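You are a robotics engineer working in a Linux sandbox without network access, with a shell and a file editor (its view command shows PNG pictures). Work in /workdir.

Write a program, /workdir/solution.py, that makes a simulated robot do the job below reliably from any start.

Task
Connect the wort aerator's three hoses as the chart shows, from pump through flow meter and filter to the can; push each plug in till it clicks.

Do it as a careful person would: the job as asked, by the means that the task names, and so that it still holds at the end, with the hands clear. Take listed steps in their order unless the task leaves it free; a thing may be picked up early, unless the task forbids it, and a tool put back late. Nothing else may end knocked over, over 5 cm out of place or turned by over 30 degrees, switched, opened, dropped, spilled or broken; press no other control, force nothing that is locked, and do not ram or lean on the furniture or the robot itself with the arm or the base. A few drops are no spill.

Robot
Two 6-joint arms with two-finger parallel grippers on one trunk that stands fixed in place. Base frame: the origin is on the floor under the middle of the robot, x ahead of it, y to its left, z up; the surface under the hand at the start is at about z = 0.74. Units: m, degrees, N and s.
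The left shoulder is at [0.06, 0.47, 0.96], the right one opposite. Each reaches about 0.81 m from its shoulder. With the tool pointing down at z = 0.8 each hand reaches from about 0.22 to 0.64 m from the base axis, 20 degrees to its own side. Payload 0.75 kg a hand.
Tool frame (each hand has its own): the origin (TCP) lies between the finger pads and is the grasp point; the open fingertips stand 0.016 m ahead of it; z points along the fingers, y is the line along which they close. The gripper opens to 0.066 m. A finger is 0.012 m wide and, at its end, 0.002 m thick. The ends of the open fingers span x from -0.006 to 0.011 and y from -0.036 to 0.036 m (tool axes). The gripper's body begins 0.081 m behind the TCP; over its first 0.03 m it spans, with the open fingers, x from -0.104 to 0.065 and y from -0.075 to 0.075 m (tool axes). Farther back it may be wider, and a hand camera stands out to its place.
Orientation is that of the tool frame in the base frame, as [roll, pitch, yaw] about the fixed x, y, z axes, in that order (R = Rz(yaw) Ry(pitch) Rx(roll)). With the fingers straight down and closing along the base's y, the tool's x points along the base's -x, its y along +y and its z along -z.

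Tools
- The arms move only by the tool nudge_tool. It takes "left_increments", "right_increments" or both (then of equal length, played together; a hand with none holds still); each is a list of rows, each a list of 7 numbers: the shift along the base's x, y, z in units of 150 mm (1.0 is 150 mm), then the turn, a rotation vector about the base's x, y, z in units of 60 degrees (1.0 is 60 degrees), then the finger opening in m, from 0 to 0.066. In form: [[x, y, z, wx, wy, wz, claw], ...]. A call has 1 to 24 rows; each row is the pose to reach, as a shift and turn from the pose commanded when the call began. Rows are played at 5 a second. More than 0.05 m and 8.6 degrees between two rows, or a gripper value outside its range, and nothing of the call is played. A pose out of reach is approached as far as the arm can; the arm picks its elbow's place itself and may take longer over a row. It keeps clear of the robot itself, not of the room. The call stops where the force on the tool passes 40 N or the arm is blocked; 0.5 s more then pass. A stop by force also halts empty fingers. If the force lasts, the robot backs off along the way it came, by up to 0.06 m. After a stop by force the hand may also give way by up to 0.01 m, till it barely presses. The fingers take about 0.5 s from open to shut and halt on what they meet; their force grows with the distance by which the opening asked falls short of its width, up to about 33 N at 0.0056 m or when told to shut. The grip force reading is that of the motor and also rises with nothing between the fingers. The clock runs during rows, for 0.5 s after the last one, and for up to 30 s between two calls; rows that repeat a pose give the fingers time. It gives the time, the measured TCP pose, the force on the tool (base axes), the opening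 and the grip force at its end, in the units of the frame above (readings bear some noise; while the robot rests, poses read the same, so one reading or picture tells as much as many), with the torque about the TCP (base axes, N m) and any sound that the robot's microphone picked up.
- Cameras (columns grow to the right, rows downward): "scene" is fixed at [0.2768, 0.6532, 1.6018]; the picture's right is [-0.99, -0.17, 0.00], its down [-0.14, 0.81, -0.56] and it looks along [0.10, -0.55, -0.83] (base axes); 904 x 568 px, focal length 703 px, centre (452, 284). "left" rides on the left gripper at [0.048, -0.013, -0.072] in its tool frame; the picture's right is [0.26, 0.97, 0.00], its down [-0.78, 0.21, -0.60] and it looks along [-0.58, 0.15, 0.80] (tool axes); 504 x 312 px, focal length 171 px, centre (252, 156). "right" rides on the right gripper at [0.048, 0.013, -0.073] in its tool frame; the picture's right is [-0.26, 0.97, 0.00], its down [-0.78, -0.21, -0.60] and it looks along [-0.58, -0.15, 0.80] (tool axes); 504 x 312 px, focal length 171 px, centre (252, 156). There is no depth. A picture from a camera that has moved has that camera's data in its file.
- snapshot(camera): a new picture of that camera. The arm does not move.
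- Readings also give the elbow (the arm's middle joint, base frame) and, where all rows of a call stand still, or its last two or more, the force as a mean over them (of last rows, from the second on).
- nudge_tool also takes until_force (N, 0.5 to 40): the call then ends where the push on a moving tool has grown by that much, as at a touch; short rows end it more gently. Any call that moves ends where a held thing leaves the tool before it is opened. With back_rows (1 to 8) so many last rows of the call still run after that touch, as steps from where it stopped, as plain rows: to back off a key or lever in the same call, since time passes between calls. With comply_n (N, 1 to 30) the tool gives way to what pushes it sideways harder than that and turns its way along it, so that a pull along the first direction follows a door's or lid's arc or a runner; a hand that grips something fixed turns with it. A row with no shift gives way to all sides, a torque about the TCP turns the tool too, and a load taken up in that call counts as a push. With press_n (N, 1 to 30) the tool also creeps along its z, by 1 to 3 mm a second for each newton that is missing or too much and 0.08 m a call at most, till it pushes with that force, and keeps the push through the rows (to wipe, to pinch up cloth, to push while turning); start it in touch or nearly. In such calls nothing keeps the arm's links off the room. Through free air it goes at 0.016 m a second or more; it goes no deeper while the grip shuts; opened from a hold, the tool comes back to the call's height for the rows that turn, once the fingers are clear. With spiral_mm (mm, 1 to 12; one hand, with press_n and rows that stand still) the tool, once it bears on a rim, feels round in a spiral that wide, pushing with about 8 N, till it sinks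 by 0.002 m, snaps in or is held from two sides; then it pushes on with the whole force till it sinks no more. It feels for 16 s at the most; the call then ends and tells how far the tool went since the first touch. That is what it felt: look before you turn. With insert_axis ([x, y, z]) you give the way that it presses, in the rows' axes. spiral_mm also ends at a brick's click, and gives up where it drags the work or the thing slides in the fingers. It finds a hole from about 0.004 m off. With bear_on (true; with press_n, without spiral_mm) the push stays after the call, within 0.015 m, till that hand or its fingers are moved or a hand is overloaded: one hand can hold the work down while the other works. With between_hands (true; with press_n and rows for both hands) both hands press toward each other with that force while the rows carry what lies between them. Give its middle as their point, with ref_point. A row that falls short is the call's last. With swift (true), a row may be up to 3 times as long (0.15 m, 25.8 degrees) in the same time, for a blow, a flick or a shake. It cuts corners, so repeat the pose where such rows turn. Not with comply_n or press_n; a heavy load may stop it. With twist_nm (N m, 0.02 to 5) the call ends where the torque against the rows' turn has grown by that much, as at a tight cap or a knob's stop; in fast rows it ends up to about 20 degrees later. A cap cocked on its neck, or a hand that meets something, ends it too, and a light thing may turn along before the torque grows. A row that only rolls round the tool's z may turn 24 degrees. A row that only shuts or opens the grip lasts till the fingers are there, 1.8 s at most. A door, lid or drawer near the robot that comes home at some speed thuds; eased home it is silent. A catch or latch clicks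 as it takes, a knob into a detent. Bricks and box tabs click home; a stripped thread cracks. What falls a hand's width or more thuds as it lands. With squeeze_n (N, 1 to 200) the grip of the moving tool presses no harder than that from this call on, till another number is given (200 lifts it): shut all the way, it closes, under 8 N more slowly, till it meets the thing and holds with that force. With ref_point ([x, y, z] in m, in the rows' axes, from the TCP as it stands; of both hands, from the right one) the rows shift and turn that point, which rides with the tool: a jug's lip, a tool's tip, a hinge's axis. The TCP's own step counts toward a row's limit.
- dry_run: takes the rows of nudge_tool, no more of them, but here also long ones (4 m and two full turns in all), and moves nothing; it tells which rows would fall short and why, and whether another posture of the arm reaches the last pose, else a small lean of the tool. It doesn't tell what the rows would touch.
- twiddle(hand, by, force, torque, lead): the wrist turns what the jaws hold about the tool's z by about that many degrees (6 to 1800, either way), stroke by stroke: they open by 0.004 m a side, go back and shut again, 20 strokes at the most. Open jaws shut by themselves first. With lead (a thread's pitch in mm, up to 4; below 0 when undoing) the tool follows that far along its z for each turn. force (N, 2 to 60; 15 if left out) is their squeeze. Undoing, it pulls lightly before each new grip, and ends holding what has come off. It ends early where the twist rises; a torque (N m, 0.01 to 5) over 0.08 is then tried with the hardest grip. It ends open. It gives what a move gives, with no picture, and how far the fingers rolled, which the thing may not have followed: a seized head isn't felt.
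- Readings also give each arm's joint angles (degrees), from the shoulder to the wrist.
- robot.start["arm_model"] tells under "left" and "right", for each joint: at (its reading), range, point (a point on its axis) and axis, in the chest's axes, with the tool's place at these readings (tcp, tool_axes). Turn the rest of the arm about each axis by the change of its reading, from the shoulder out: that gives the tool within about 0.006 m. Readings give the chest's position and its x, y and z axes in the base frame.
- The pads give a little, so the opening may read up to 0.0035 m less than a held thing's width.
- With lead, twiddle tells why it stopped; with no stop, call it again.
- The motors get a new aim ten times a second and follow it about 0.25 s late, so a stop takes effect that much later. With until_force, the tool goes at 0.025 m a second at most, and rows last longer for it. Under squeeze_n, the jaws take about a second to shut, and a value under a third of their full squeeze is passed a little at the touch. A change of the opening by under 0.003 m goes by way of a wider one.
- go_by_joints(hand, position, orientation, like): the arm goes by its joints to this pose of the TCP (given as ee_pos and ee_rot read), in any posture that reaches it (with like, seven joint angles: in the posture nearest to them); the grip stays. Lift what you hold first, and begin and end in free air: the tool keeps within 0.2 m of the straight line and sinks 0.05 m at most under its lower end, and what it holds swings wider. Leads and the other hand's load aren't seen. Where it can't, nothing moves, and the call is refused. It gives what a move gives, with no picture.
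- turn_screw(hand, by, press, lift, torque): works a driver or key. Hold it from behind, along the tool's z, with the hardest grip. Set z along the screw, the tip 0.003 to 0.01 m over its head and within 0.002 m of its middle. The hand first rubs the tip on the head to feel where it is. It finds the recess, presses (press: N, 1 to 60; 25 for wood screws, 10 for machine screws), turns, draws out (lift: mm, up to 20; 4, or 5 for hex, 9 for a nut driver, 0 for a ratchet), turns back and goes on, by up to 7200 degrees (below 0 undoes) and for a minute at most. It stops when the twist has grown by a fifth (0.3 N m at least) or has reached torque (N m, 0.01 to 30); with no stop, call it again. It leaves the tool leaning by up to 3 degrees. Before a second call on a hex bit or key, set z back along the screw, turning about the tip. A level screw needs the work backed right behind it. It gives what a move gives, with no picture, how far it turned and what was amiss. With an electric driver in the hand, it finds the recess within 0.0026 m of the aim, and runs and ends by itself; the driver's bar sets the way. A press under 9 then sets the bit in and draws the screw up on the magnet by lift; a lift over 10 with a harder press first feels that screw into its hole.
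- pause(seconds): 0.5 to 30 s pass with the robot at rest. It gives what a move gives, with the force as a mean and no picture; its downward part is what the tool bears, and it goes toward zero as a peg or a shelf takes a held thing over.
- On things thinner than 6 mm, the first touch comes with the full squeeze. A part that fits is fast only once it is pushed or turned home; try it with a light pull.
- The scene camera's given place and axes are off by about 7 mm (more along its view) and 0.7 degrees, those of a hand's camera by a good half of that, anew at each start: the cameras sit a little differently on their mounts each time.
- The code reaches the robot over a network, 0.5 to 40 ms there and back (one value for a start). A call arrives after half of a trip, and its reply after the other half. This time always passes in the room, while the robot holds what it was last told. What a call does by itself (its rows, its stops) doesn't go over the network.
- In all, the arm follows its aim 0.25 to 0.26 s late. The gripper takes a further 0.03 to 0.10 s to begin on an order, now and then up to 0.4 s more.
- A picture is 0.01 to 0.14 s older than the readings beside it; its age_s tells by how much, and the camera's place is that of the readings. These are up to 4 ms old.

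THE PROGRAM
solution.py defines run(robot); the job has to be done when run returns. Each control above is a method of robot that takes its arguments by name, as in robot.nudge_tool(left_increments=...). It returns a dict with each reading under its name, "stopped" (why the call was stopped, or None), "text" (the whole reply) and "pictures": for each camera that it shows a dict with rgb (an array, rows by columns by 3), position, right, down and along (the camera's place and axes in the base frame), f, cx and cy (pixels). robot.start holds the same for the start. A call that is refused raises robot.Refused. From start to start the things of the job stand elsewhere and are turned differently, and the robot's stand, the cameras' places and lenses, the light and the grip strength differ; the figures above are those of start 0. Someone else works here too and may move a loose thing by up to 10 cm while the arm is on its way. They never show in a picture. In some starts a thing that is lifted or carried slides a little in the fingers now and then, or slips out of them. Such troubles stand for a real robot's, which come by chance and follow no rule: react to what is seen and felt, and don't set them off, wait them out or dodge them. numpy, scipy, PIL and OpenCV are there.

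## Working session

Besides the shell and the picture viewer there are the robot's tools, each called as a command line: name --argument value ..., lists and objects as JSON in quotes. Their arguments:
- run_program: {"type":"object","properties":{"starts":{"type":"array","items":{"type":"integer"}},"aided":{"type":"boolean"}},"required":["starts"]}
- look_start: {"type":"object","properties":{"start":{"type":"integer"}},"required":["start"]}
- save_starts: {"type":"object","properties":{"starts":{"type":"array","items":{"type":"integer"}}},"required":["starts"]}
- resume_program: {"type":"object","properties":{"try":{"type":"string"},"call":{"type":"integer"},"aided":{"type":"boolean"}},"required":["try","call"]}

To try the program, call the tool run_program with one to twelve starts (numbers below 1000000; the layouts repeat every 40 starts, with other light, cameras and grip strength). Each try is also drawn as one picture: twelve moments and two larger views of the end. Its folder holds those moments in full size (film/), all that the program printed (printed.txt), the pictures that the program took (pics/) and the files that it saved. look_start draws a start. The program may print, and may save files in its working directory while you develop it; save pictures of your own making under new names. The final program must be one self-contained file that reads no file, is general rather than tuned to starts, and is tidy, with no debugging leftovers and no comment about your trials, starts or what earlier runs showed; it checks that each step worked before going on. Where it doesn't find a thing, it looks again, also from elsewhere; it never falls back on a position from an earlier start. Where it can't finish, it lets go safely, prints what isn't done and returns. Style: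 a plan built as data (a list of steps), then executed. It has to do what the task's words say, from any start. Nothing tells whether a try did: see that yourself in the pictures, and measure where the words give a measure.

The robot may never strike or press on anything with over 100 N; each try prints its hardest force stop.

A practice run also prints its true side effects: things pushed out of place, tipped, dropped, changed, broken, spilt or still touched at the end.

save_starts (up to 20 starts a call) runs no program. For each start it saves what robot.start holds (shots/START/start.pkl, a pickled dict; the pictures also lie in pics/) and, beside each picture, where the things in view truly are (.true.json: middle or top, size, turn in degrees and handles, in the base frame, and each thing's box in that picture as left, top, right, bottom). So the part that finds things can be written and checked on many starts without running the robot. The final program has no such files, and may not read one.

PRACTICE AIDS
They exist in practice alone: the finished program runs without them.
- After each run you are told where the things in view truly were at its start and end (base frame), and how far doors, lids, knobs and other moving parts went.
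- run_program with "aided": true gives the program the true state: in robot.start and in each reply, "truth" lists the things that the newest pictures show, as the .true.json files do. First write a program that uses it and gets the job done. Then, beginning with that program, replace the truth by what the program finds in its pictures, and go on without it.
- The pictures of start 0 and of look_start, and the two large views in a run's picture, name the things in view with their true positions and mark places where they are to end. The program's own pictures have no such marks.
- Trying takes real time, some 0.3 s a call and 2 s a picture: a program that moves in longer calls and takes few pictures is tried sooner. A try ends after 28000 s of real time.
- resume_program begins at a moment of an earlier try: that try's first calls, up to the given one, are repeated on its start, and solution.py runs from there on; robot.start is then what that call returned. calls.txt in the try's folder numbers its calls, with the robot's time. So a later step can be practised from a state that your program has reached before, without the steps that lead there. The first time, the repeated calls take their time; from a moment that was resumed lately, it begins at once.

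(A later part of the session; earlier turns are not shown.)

View /workdir/view/a.png

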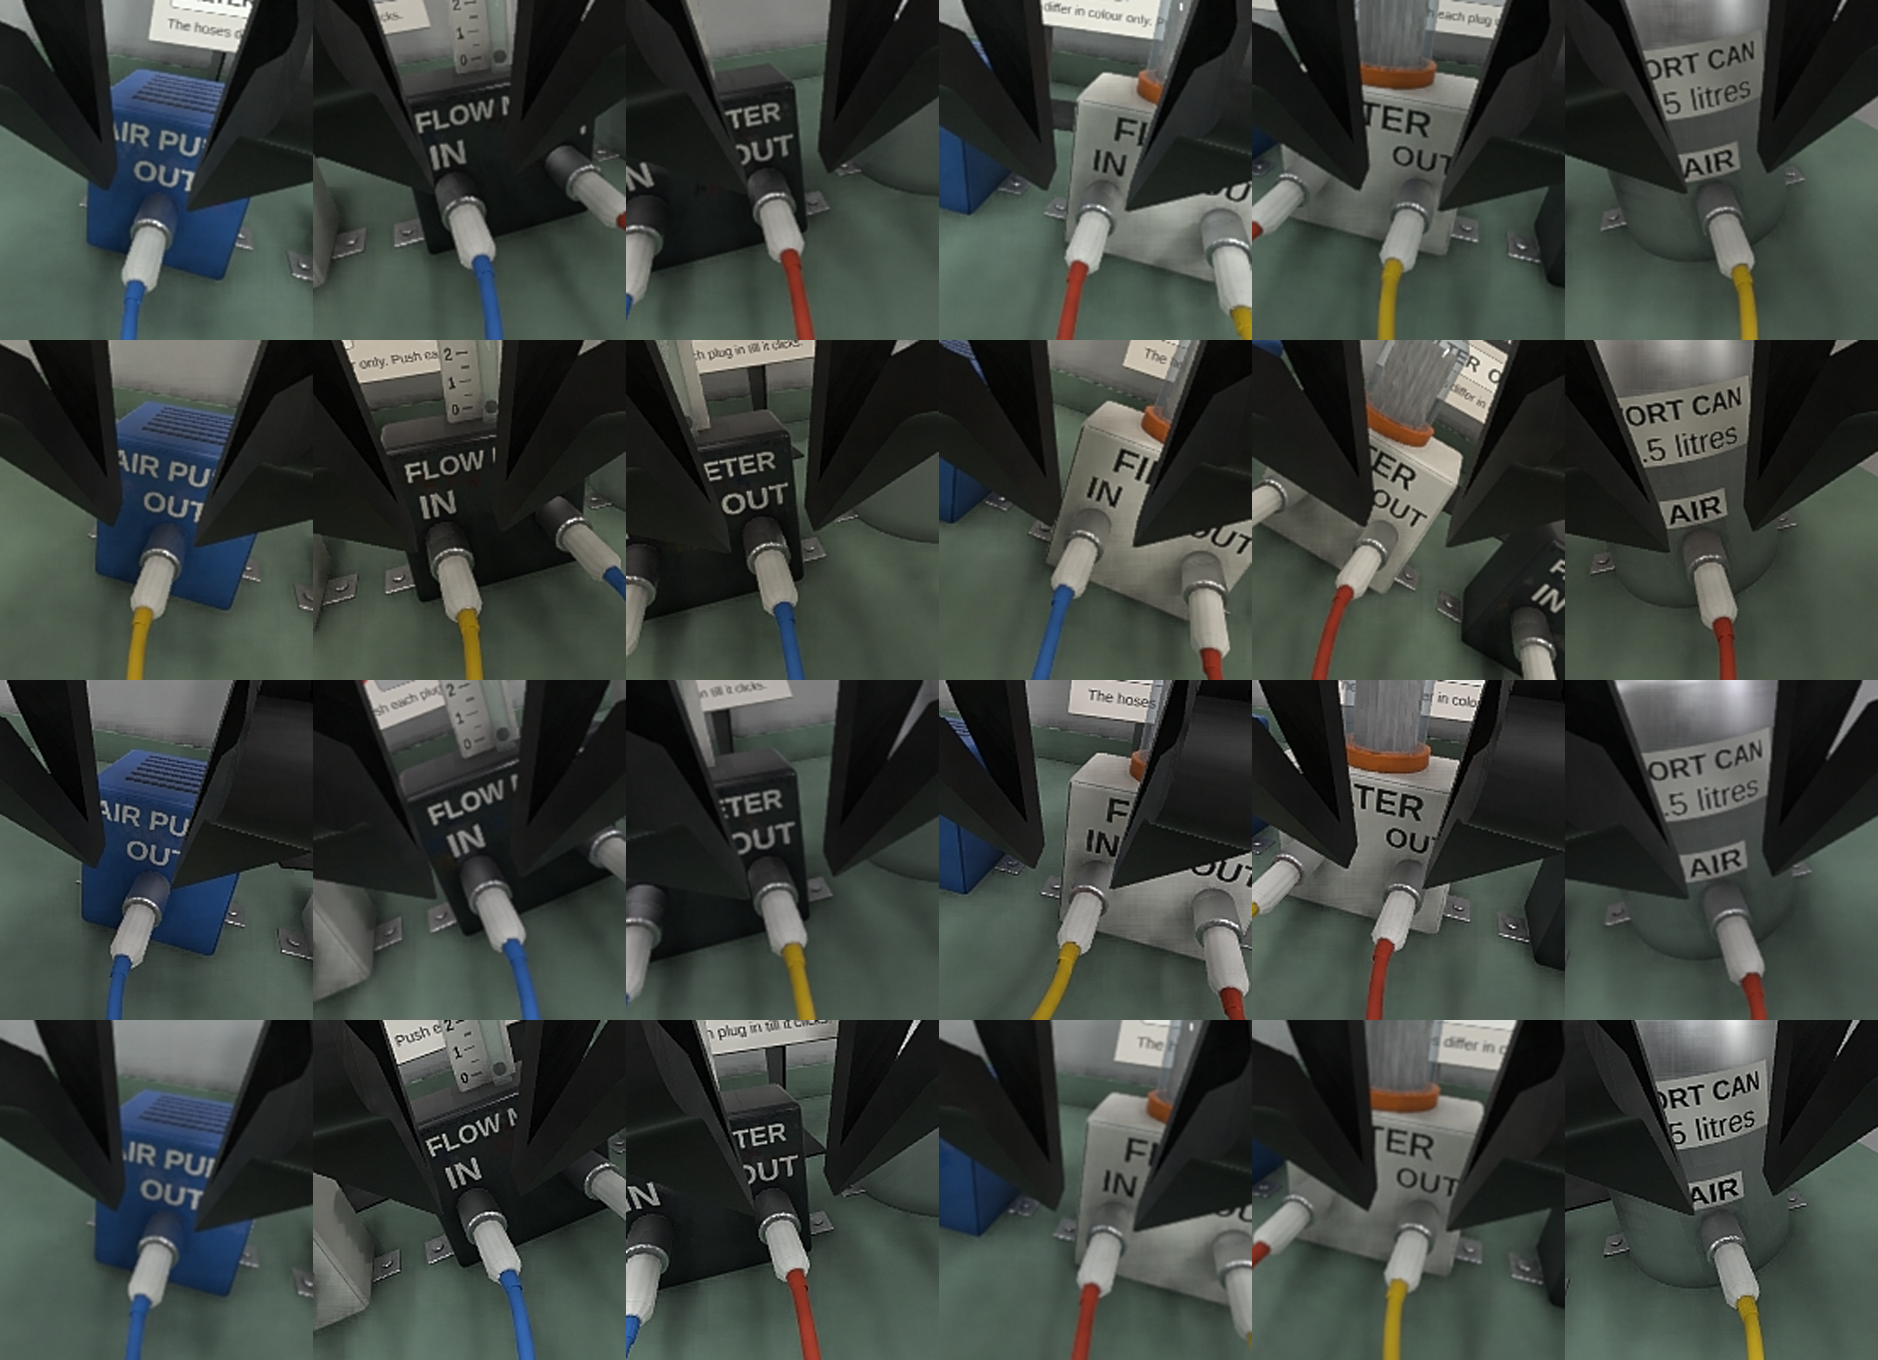

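View /workdir/runs/059_start1033/film.png

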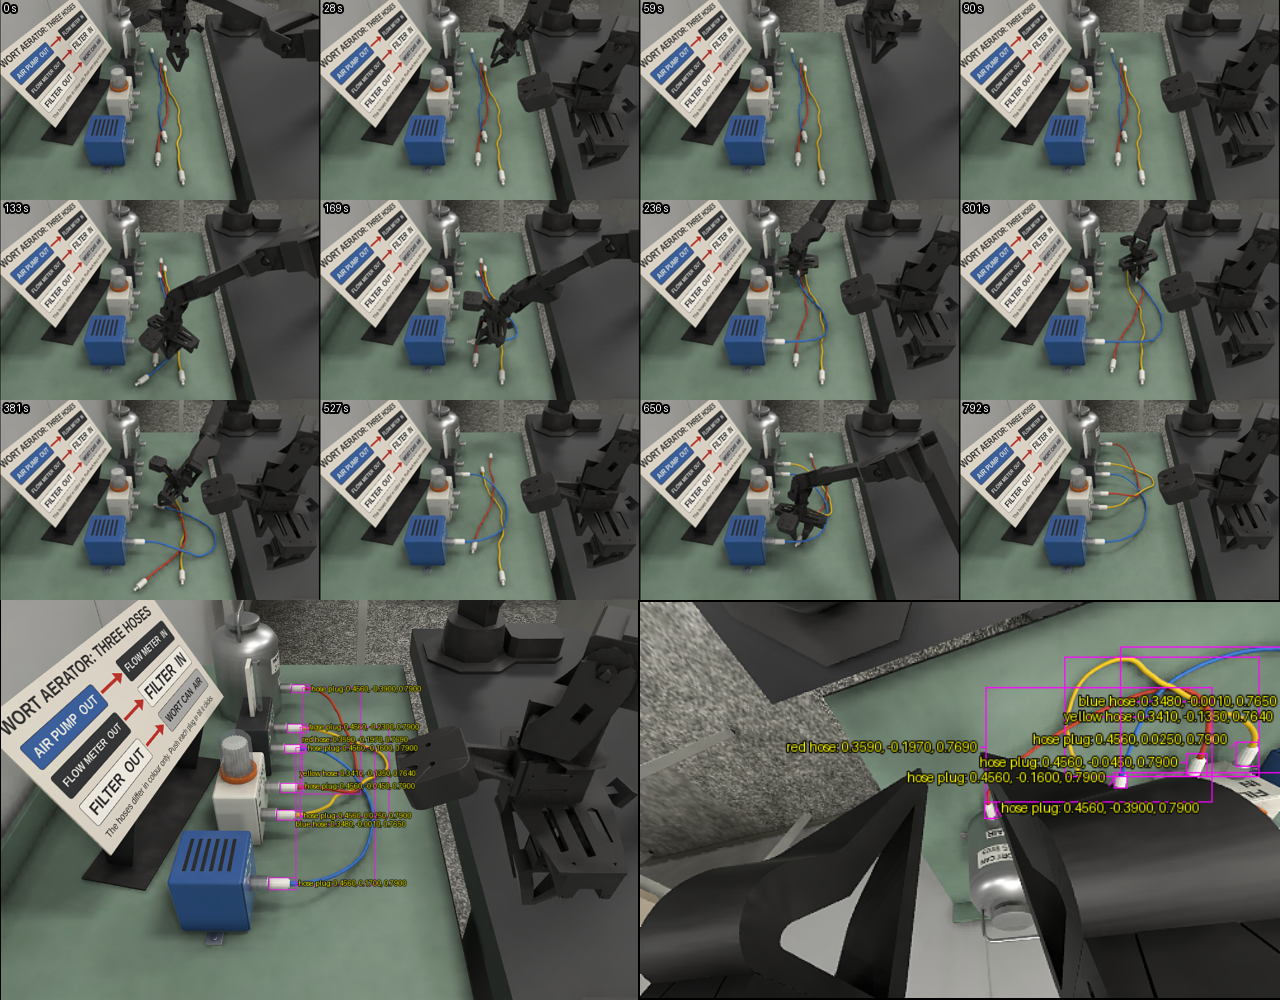

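run_program --starts '[2002,2005,2007,2013,2015,2017,2018,2019,2022,2023,2024,2026]'

```text
start 2002: the program ran to its end; ended at 424 s after 255 calls; force stops 0; side effects: none; picture: runs/060_start2002/film.png
truly, at the start (base frame, m): yellow hose middle [0.414, 0.05, 0.744]; hose plug middle [0.396, 0.312, 0.748], turned -174.0 degrees; hose plug middle [0.455, -0.208, 0.748], turned 7.0 degrees; red hose middle [0.364, -0.002, 0.744]; hose plug middle [0.359, 0.259, 0.748], turned -177.0 degrees; hose plug middle [0.39, -0.263, 0.748], turned 4.0 degrees; blue hose middle [0.277, 0.041, 0.744]; hose plug middle [0.307, 0.301, 0.748], turned 175.0 degrees; hose plug middle [0.27, -0.22, 0.748], turned -4.0 degrees; hose chart middle [0.773, 0.085, 0.898], turned -107.0 degrees
truly, at the end (base frame, m): yellow hose middle [0.395, 0.105, 0.763]; hose plug middle [0.506, 0.27, 0.79], turned 89.0 degrees; hose plug middle [0.506, -0.06, 0.79], turned -90.0 degrees; red hose middle [0.382, -0.004, 0.762]; hose plug middle [0.506, 0.125, 0.79], turned -93.0 degrees; hose plug middle [0.506, -0.13, 0.79], turned 90.0 degrees; blue hose middle [0.398, -0.116, 0.769]; hose plug middle [0.506, 0.055, 0.79], turned 81.0 degrees; hose plug middle [0.506, -0.29, 0.79], turned -91.0 degrees
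All six plugs are home.

start 2005: the program ran to its end; ended at 530 s after 309 calls; force stops 0; side effects: none; picture: runs/060_start2005/film.png
truly, at the start (base frame, m): yellow hose middle [0.27, 0.187, 0.745]; hose plug middle [0.292, 0.448, 0.748], turned -2.0 degrees; hose plug middle [0.268, -0.074, 0.748], turned -175.0 degrees; red hose middle [0.385, 0.219, 0.744]; hose plug middle [0.409, 0.48, 0.748], turned 176.0 degrees; hose plug middle [0.383, -0.043, 0.748], turned -2.0 degrees; blue hose middle [0.271, 0.068, 0.744]; hose plug middle [0.223, 0.324, 0.748], turned -168.0 degrees; hose plug middle [0.344, -0.182, 0.748], turned 11.0 degrees
truly, at the end (base frame, m): yellow hose middle [0.352, -0.003, 0.768]; hose plug middle [0.456, 0.155, 0.79], turned 89.0 degrees; hose plug middle [0.456, -0.19, 0.79], turned -91.0 degrees; red hose middle [0.346, 0.207, 0.762]; hose plug middle [0.456, 0.37, 0.79], turned 90.0 degrees; hose plug middle [0.456, 0.04, 0.79], turned 94.0 degrees; blue hose middle [0.345, 0.061, 0.763]; hose plug middle [0.456, 0.225, 0.79], turned 91.0 degrees; hose plug middle [0.456, -0.03, 0.79], turned 97.0 degrees
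All six plugs are home.

start 2007: the program ran to its end; ended at 430 s after 254 calls; force stops 0; side effects: none; picture: runs/060_start2007/film.png
truly, at the start (base frame, m): yellow hose middle [0.395, 0.206, 0.744]; hose plug middle [0.429, 0.466, 0.748], turned 174.0 degrees; hose plug middle [0.384, -0.055, 0.748], turned -4.0 degrees; red hose middle [0.517, 0.009, 0.746]; hose plug middle [0.549, 0.267, 0.748], turned 178.0 degrees; hose plug middle [0.525, -0.251, 0.748], turned 4.0 degrees; blue hose middle [0.491, 0.104, 0.744]; hose plug middle [0.456, 0.363, 0.748], turned -170.0 degrees; hose plug middle [0.551, -0.15, 0.748], turned 9.0 degrees
truly, at the end (base frame, m): yellow hose middle [0.447, -0.015, 0.769]; hose plug middle [0.556, 0.155, 0.79], turned 101.0 degrees; hose plug middle [0.556, -0.19, 0.79], turned -90.0 degrees; red hose middle [0.432, 0.096, 0.762]; hose plug middle [0.556, 0.225, 0.79], turned 89.0 degrees; hose plug middle [0.556, -0.03, 0.79], turned 90.0 degrees; blue hose middle [0.446, 0.203, 0.763]; hose plug middle [0.556, 0.37, 0.79], turned 90.0 degrees; hose plug middle [0.556, 0.04, 0.79], turned -83.0 degrees
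All six plugs are home.

start 2013: the program ran to its end; ended at 464 s after 277 calls; force stops 0; side effects: none; picture: runs/060_start2013/film.png
truly, at the start (base frame, m): yellow hose middle [0.323, 0.091, 0.744]; hose plug middle [0.351, 0.351, 0.748], turned 176.0 degrees; hose plug middle [0.318, -0.171, 0.748], turned -3.0 degrees; red hose middle [0.493, 0.003, 0.744]; hose plug middle [0.446, 0.26, 0.748], turned -168.0 degrees; hose plug middle [0.563, -0.25, 0.748], turned 14.0 degrees; blue hose middle [0.378, -0.003, 0.744]; hose plug middle [0.397, 0.258, 0.748], turned 178.0 degrees; hose plug middle [0.381, -0.265, 0.748], turned -1.0 degrees
truly, at the end (base frame, m): yellow hose middle [0.447, -0.167, 0.768]; hose plug middle [0.556, 0.005, 0.79], turned -89.0 degrees; hose plug middle [0.556, -0.34, 0.79], turned -109.0 degrees; red hose middle [0.446, 0.056, 0.762]; hose plug middle [0.556, 0.22, 0.79], turned 89.0 degrees; hose plug middle [0.556, -0.11, 0.79], turned -91.0 degrees; blue hose middle [0.432, -0.053, 0.762]; hose plug middle [0.556, 0.075, 0.79], turned -88.0 degrees; hose plug middle [0.556, -0.18, 0.79], turned 85.0 degrees; funnel lid middle [0.405, 0.65, 0.752], turned -90.0 degrees
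All six plugs are home.

start 2015: the program ran to its end; ended at 425 s after 258 calls; force stops 0; side effects: none; picture: runs/060_start2015/film.png
truly, at the start (base frame, m): yellow hose middle [0.367, 0.17, 0.744]; hose plug middle [0.422, 0.425, 0.748], turned 170.0 degrees; hose plug middle [0.335, -0.09, 0.748], turned -9.0 degrees; red hose middle [0.54, 0.015, 0.744]; hose plug middle [0.557, 0.276, 0.748], turned 178.0 degrees; hose plug middle [0.544, -0.247, 0.748], turned -1.0 degrees; blue hose middle [0.47, -0.016, 0.744]; hose plug middle [0.49, 0.245, 0.748], turned 177.0 degrees; hose plug middle [0.473, -0.278, 0.748], turned -2.0 degrees
truly, at the end (base frame, m): yellow hose middle [0.447, -0.065, 0.769]; hose plug middle [0.556, 0.105, 0.79], turned 87.0 degrees; hose plug middle [0.557, -0.24, 0.79], turned -90.0 degrees; red hose middle [0.445, 0.157, 0.766]; hose plug middle [0.556, 0.32, 0.79], turned 89.0 degrees; hose plug middle [0.556, -0.01, 0.79], turned -95.0 degrees; blue hose middle [0.433, 0.044, 0.761]; hose plug middle [0.556, 0.175, 0.79], turned -89.0 degrees; hose plug middle [0.556, -0.08, 0.79], turned 107.0 degrees
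All six plugs are home.

start 2017: the program ran to its end; ended at 447 s after 274 calls; force stops 0; side effects: none; picture: runs/060_start2017/film.png
truly, at the start (base frame, m): yellow hose middle [0.269, 0.018, 0.744]; hose plug middle [0.269, 0.28, 0.748], turned -178.0 degrees; hose plug middle [0.293, -0.242, 0.748], turned 4.0 degrees; red hose middle [0.329, -0.004, 0.744]; hose plug middle [0.342, 0.257, 0.748], turned 179.0 degrees; hose plug middle [0.339, -0.266, 0.748], turned 1.0 degrees; blue hose middle [0.446, -0.022, 0.744]; hose plug middle [0.449, 0.239, 0.748], turned -179.0 degrees; hose plug middle [0.466, -0.283, 0.748], turned 2.0 degrees; hose chart middle [0.785, -0.083, 0.898], turned -94.0 degrees
truly, at the end (base frame, m): yellow hose middle [0.397, -0.217, 0.768]; hose plug middle [0.506, -0.045, 0.79], turned -82.0 degrees; hose plug middle [0.506, -0.39, 0.79], turned 78.0 degrees; red hose middle [0.382, -0.103, 0.762]; hose plug middle [0.506, 0.025, 0.79], turned -91.0 degrees; hose plug middle [0.506, -0.23, 0.79], turned 91.0 degrees; blue hose middle [0.396, 0.005, 0.763]; hose plug middle [0.506, 0.17, 0.79], turned -89.0 degrees; hose plug middle [0.506, -0.16, 0.79], turned -93.0 degrees; funnel lid middle [0.355, 0.6, 0.752], turned -90.0 degrees; gasket ring middle [0.485, 0.548, 0.755], turned -90.0 degrees
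All six plugs are home.

start 2018: the program ran to its end; ended at 498 s after 294 calls; force stops 0; side effects: none; picture: runs/060_start2018/film.png
truly, at the start (base frame, m): yellow hose middle [0.335, 0.069, 0.744]; hose plug middle [0.335, 0.331, 0.748], turned -178.0 degrees; hose plug middle [0.358, -0.191, 0.748], turned 3.0 degrees; red hose middle [0.513, 0.132, 0.744]; hose plug middle [0.536, 0.392, 0.748], turned 177.0 degrees; hose plug middle [0.512, -0.13, 0.748], turned -2.0 degrees; blue hose middle [0.458, 0.055, 0.744]; hose plug middle [0.491, 0.314, 0.748], turned 175.0 degrees; hose plug middle [0.448, -0.207, 0.748], turned -4.0 degrees
truly, at the end (base frame, m): yellow hose middle [0.447, -0.066, 0.768]; hose plug middle [0.556, 0.105, 0.79], turned 90.0 degrees; hose plug middle [0.556, -0.24, 0.79], turned -90.0 degrees; red hose middle [0.432, 0.048, 0.762]; hose plug middle [0.556, 0.175, 0.79], turned -91.0 degrees; hose plug middle [0.556, -0.08, 0.79], turned 93.0 degrees; blue hose middle [0.446, 0.148, 0.762]; hose plug middle [0.556, 0.32, 0.79], turned 89.0 degrees; hose plug middle [0.556, -0.01, 0.79], turned -94.0 degrees
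All six plugs are home.

start 2019: the program ran to its end; ended at 441 s after 270 calls; force stops 0; side effects: none; picture: runs/060_start2019/film.png
truly, at the start (base frame, m): yellow hose middle [0.428, 0.081, 0.744]; hose plug middle [0.394, 0.338, 0.748], turned 175.0 degrees; hose plug middle [0.483, -0.17, 0.748], turned -1.0 degrees; red hose middle [0.345, 0.002, 0.746]; hose plug middle [0.437, 0.241, 0.748], turned 172.0 degrees; hose plug middle [0.343, -0.248, 0.748], turned 17.0 degrees; blue hose middle [0.421, -0.067, 0.746]; hose plug middle [0.449, 0.192, 0.748], turned -3.0 degrees; hose plug middle [0.418, -0.328, 0.748], turned -4.0 degrees
truly, at the end (base frame, m): yellow hose middle [0.444, -0.087, 0.763]; hose plug middle [0.556, 0.075, 0.79], turned -116.0 degrees; hose plug middle [0.556, -0.18, 0.79], turned 93.0 degrees; red hose middle [0.451, -0.155, 0.767]; hose plug middle [0.556, 0.005, 0.79], turned 88.0 degrees; hose plug middle [0.556, -0.34, 0.79], turned 96.0 degrees; blue hose middle [0.446, 0.054, 0.762]; hose plug middle [0.556, 0.22, 0.79], turned 81.0 degrees; hose plug middle [0.556, -0.11, 0.79], turned -91.0 degrees
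All six plugs are home.

start 2022: the program ran to its end; ended at 425 s after 259 calls; force stops 0; side effects: none; picture: runs/060_start2022/film.png
truly, at the start (base frame, m): yellow hose middle [0.295, 0.086, 0.744]; hose plug middle [0.321, 0.347, 0.748], turned 176.0 degrees; hose plug middle [0.291, -0.175, 0.748], turned -2.0 degrees; red hose middle [0.474, 0.023, 0.744]; hose plug middle [0.485, 0.284, 0.748], turned 179.0 degrees; hose plug middle [0.486, -0.239, 0.748], turned 1.0 degrees; blue hose middle [0.38, 0.059, 0.744]; hose plug middle [0.36, 0.32, 0.748], turned -174.0 degrees; hose plug middle [0.423, -0.199, 0.748], turned 7.0 degrees
truly, at the end (base frame, m): yellow hose middle [0.398, -0.116, 0.768]; hose plug middle [0.506, 0.055, 0.79], turned 24.0 degrees; hose plug middle [0.506, -0.29, 0.79], turned -90.0 degrees; red hose middle [0.396, 0.105, 0.762]; hose plug middle [0.506, 0.27, 0.79], turned 87.0 degrees; hose plug middle [0.506, -0.06, 0.79], turned 99.0 degrees; blue hose middle [0.382, -0.003, 0.762]; hose plug middle [0.506, 0.125, 0.79], turned -90.0 degrees; hose plug middle [0.506, -0.13, 0.79], turned 90.0 degrees
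All six plugs are home.

start 2023: the program ran to its end; ended at 459 s after 274 calls; force stops 0; side effects: none; picture: runs/060_start2023/film.png
truly, at the start (base frame, m): yellow hose middle [0.313, 0.227, 0.744]; hose plug middle [0.339, 0.488, 0.748], turned 11.0 degrees; hose plug middle [0.317, -0.035, 0.748], turned -177.0 degrees; red hose middle [0.521, 0.171, 0.744]; hose plug middle [0.543, 0.431, 0.748], turned 177.0 degrees; hose plug middle [0.522, -0.091, 0.748], turned -1.0 degrees; blue hose middle [0.34, 0.102, 0.744]; hose plug middle [0.38, 0.359, 0.748], turned 165.0 degrees; hose plug middle [0.348, -0.159, 0.748], turned 1.0 degrees
truly, at the end (base frame, m): yellow hose middle [0.431, 0.098, 0.762]; hose plug middle [0.556, 0.225, 0.79], turned 88.0 degrees; hose plug middle [0.556, -0.03, 0.79], turned 96.0 degrees; red hose middle [0.446, 0.205, 0.763]; hose plug middle [0.556, 0.37, 0.79], turned 90.0 degrees; hose plug middle [0.556, 0.04, 0.79], turned 93.0 degrees; blue hose middle [0.448, -0.016, 0.767]; hose plug middle [0.556, 0.155, 0.79], turned 50.0 degrees; hose plug middle [0.556, -0.19, 0.79], turned -96.0 degrees
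All six plugs are home.

start 2024: the program ran to its end; ended at 473 s after 273 calls; force stops 0; side effects: none; picture: runs/060_start2024/film.png
truly, at the start (base frame, m): yellow hose middle [0.413, 0.146, 0.744]; hose plug middle [0.483, 0.399, 0.748], turned 169.0 degrees; hose plug middle [0.367, -0.112, 0.748], turned -4.0 degrees; red hose middle [0.523, -0.039, 0.744]; hose plug middle [0.524, 0.223, 0.748], turned -178.0 degrees; hose plug middle [0.544, -0.3, 0.748], turned 3.0 degrees; blue hose middle [0.382, 0.081, 0.746]; hose plug middle [0.358, 0.33, 0.748], turned 173.0 degrees; hose plug middle [0.469, -0.158, 0.748], turned 6.0 degrees
truly, at the end (base frame, m): yellow hose middle [0.431, 0.048, 0.764]; hose plug middle [0.556, 0.175, 0.79], turned -89.0 degrees; hose plug middle [0.556, -0.08, 0.79], turned 95.0 degrees; red hose middle [0.446, 0.156, 0.761]; hose plug middle [0.556, 0.32, 0.79], turned 89.0 degrees; hose plug middle [0.556, -0.01, 0.789], turned 125.0 degrees; blue hose middle [0.45, -0.065, 0.763]; hose plug middle [0.556, 0.105, 0.79], turned 90.0 degrees; hose plug middle [0.556, -0.24, 0.79], turned -90.0 degrees
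All six plugs are home.

start 2026: the program ran to its end; ended at 451 s after 264 calls; force stops 0; side effects: none; picture: runs/060_start2026/film.png
truly, at the start (base frame, m): yellow hose middle [0.307, -0.046, 0.744]; hose plug middle [0.322, 0.215, 0.748], turned 178.0 degrees; hose plug middle [0.315, -0.308, 0.748], turned 0.0 degrees; red hose middle [0.473, -0.019, 0.744]; hose plug middle [0.435, 0.239, 0.748], turned -170.0 degrees; hose plug middle [0.535, -0.273, 0.748], turned 12.0 degrees; blue hose middle [0.465, 0.008, 0.746]; hose plug middle [0.531, 0.259, 0.748], turned 175.0 degrees; hose plug middle [0.448, -0.247, 0.748], turned 10.0 degrees
truly, at the end (base frame, m): yellow hose middle [0.447, -0.167, 0.768]; hose plug middle [0.556, 0.005, 0.789], turned -83.0 degrees; hose plug middle [0.556, -0.34, 0.79], turned 81.0 degrees; red hose middle [0.432, -0.054, 0.762]; hose plug middle [0.556, 0.075, 0.79], turned -90.0 degrees; hose plug middle [0.556, -0.18, 0.79], turned 95.0 degrees; blue hose middle [0.446, 0.056, 0.763]; hose plug middle [0.556, 0.22, 0.79], turned 90.0 degrees; hose plug middle [0.556, -0.11, 0.79], turned -90.0 degrees; funnel lid middle [0.405, 0.65, 0.752], turned -90.0 degrees
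All six plugs are home.
```

```bash
cd /workdir && cmp solution.py runs/060_start2026/solution.py && cmp solution.py final.py && echo same && wc -l solution.py && cat runs/059_*/printed.txt runs/060_*/printed.txt | sort | uniq -c
```

```text
same
1581 solution.py
     24 All six plugs are home.
      1 plug into meter IN: the right fingers came down on something
      1 plug into meter IN: the right fingers shut on 17.8 mm
```

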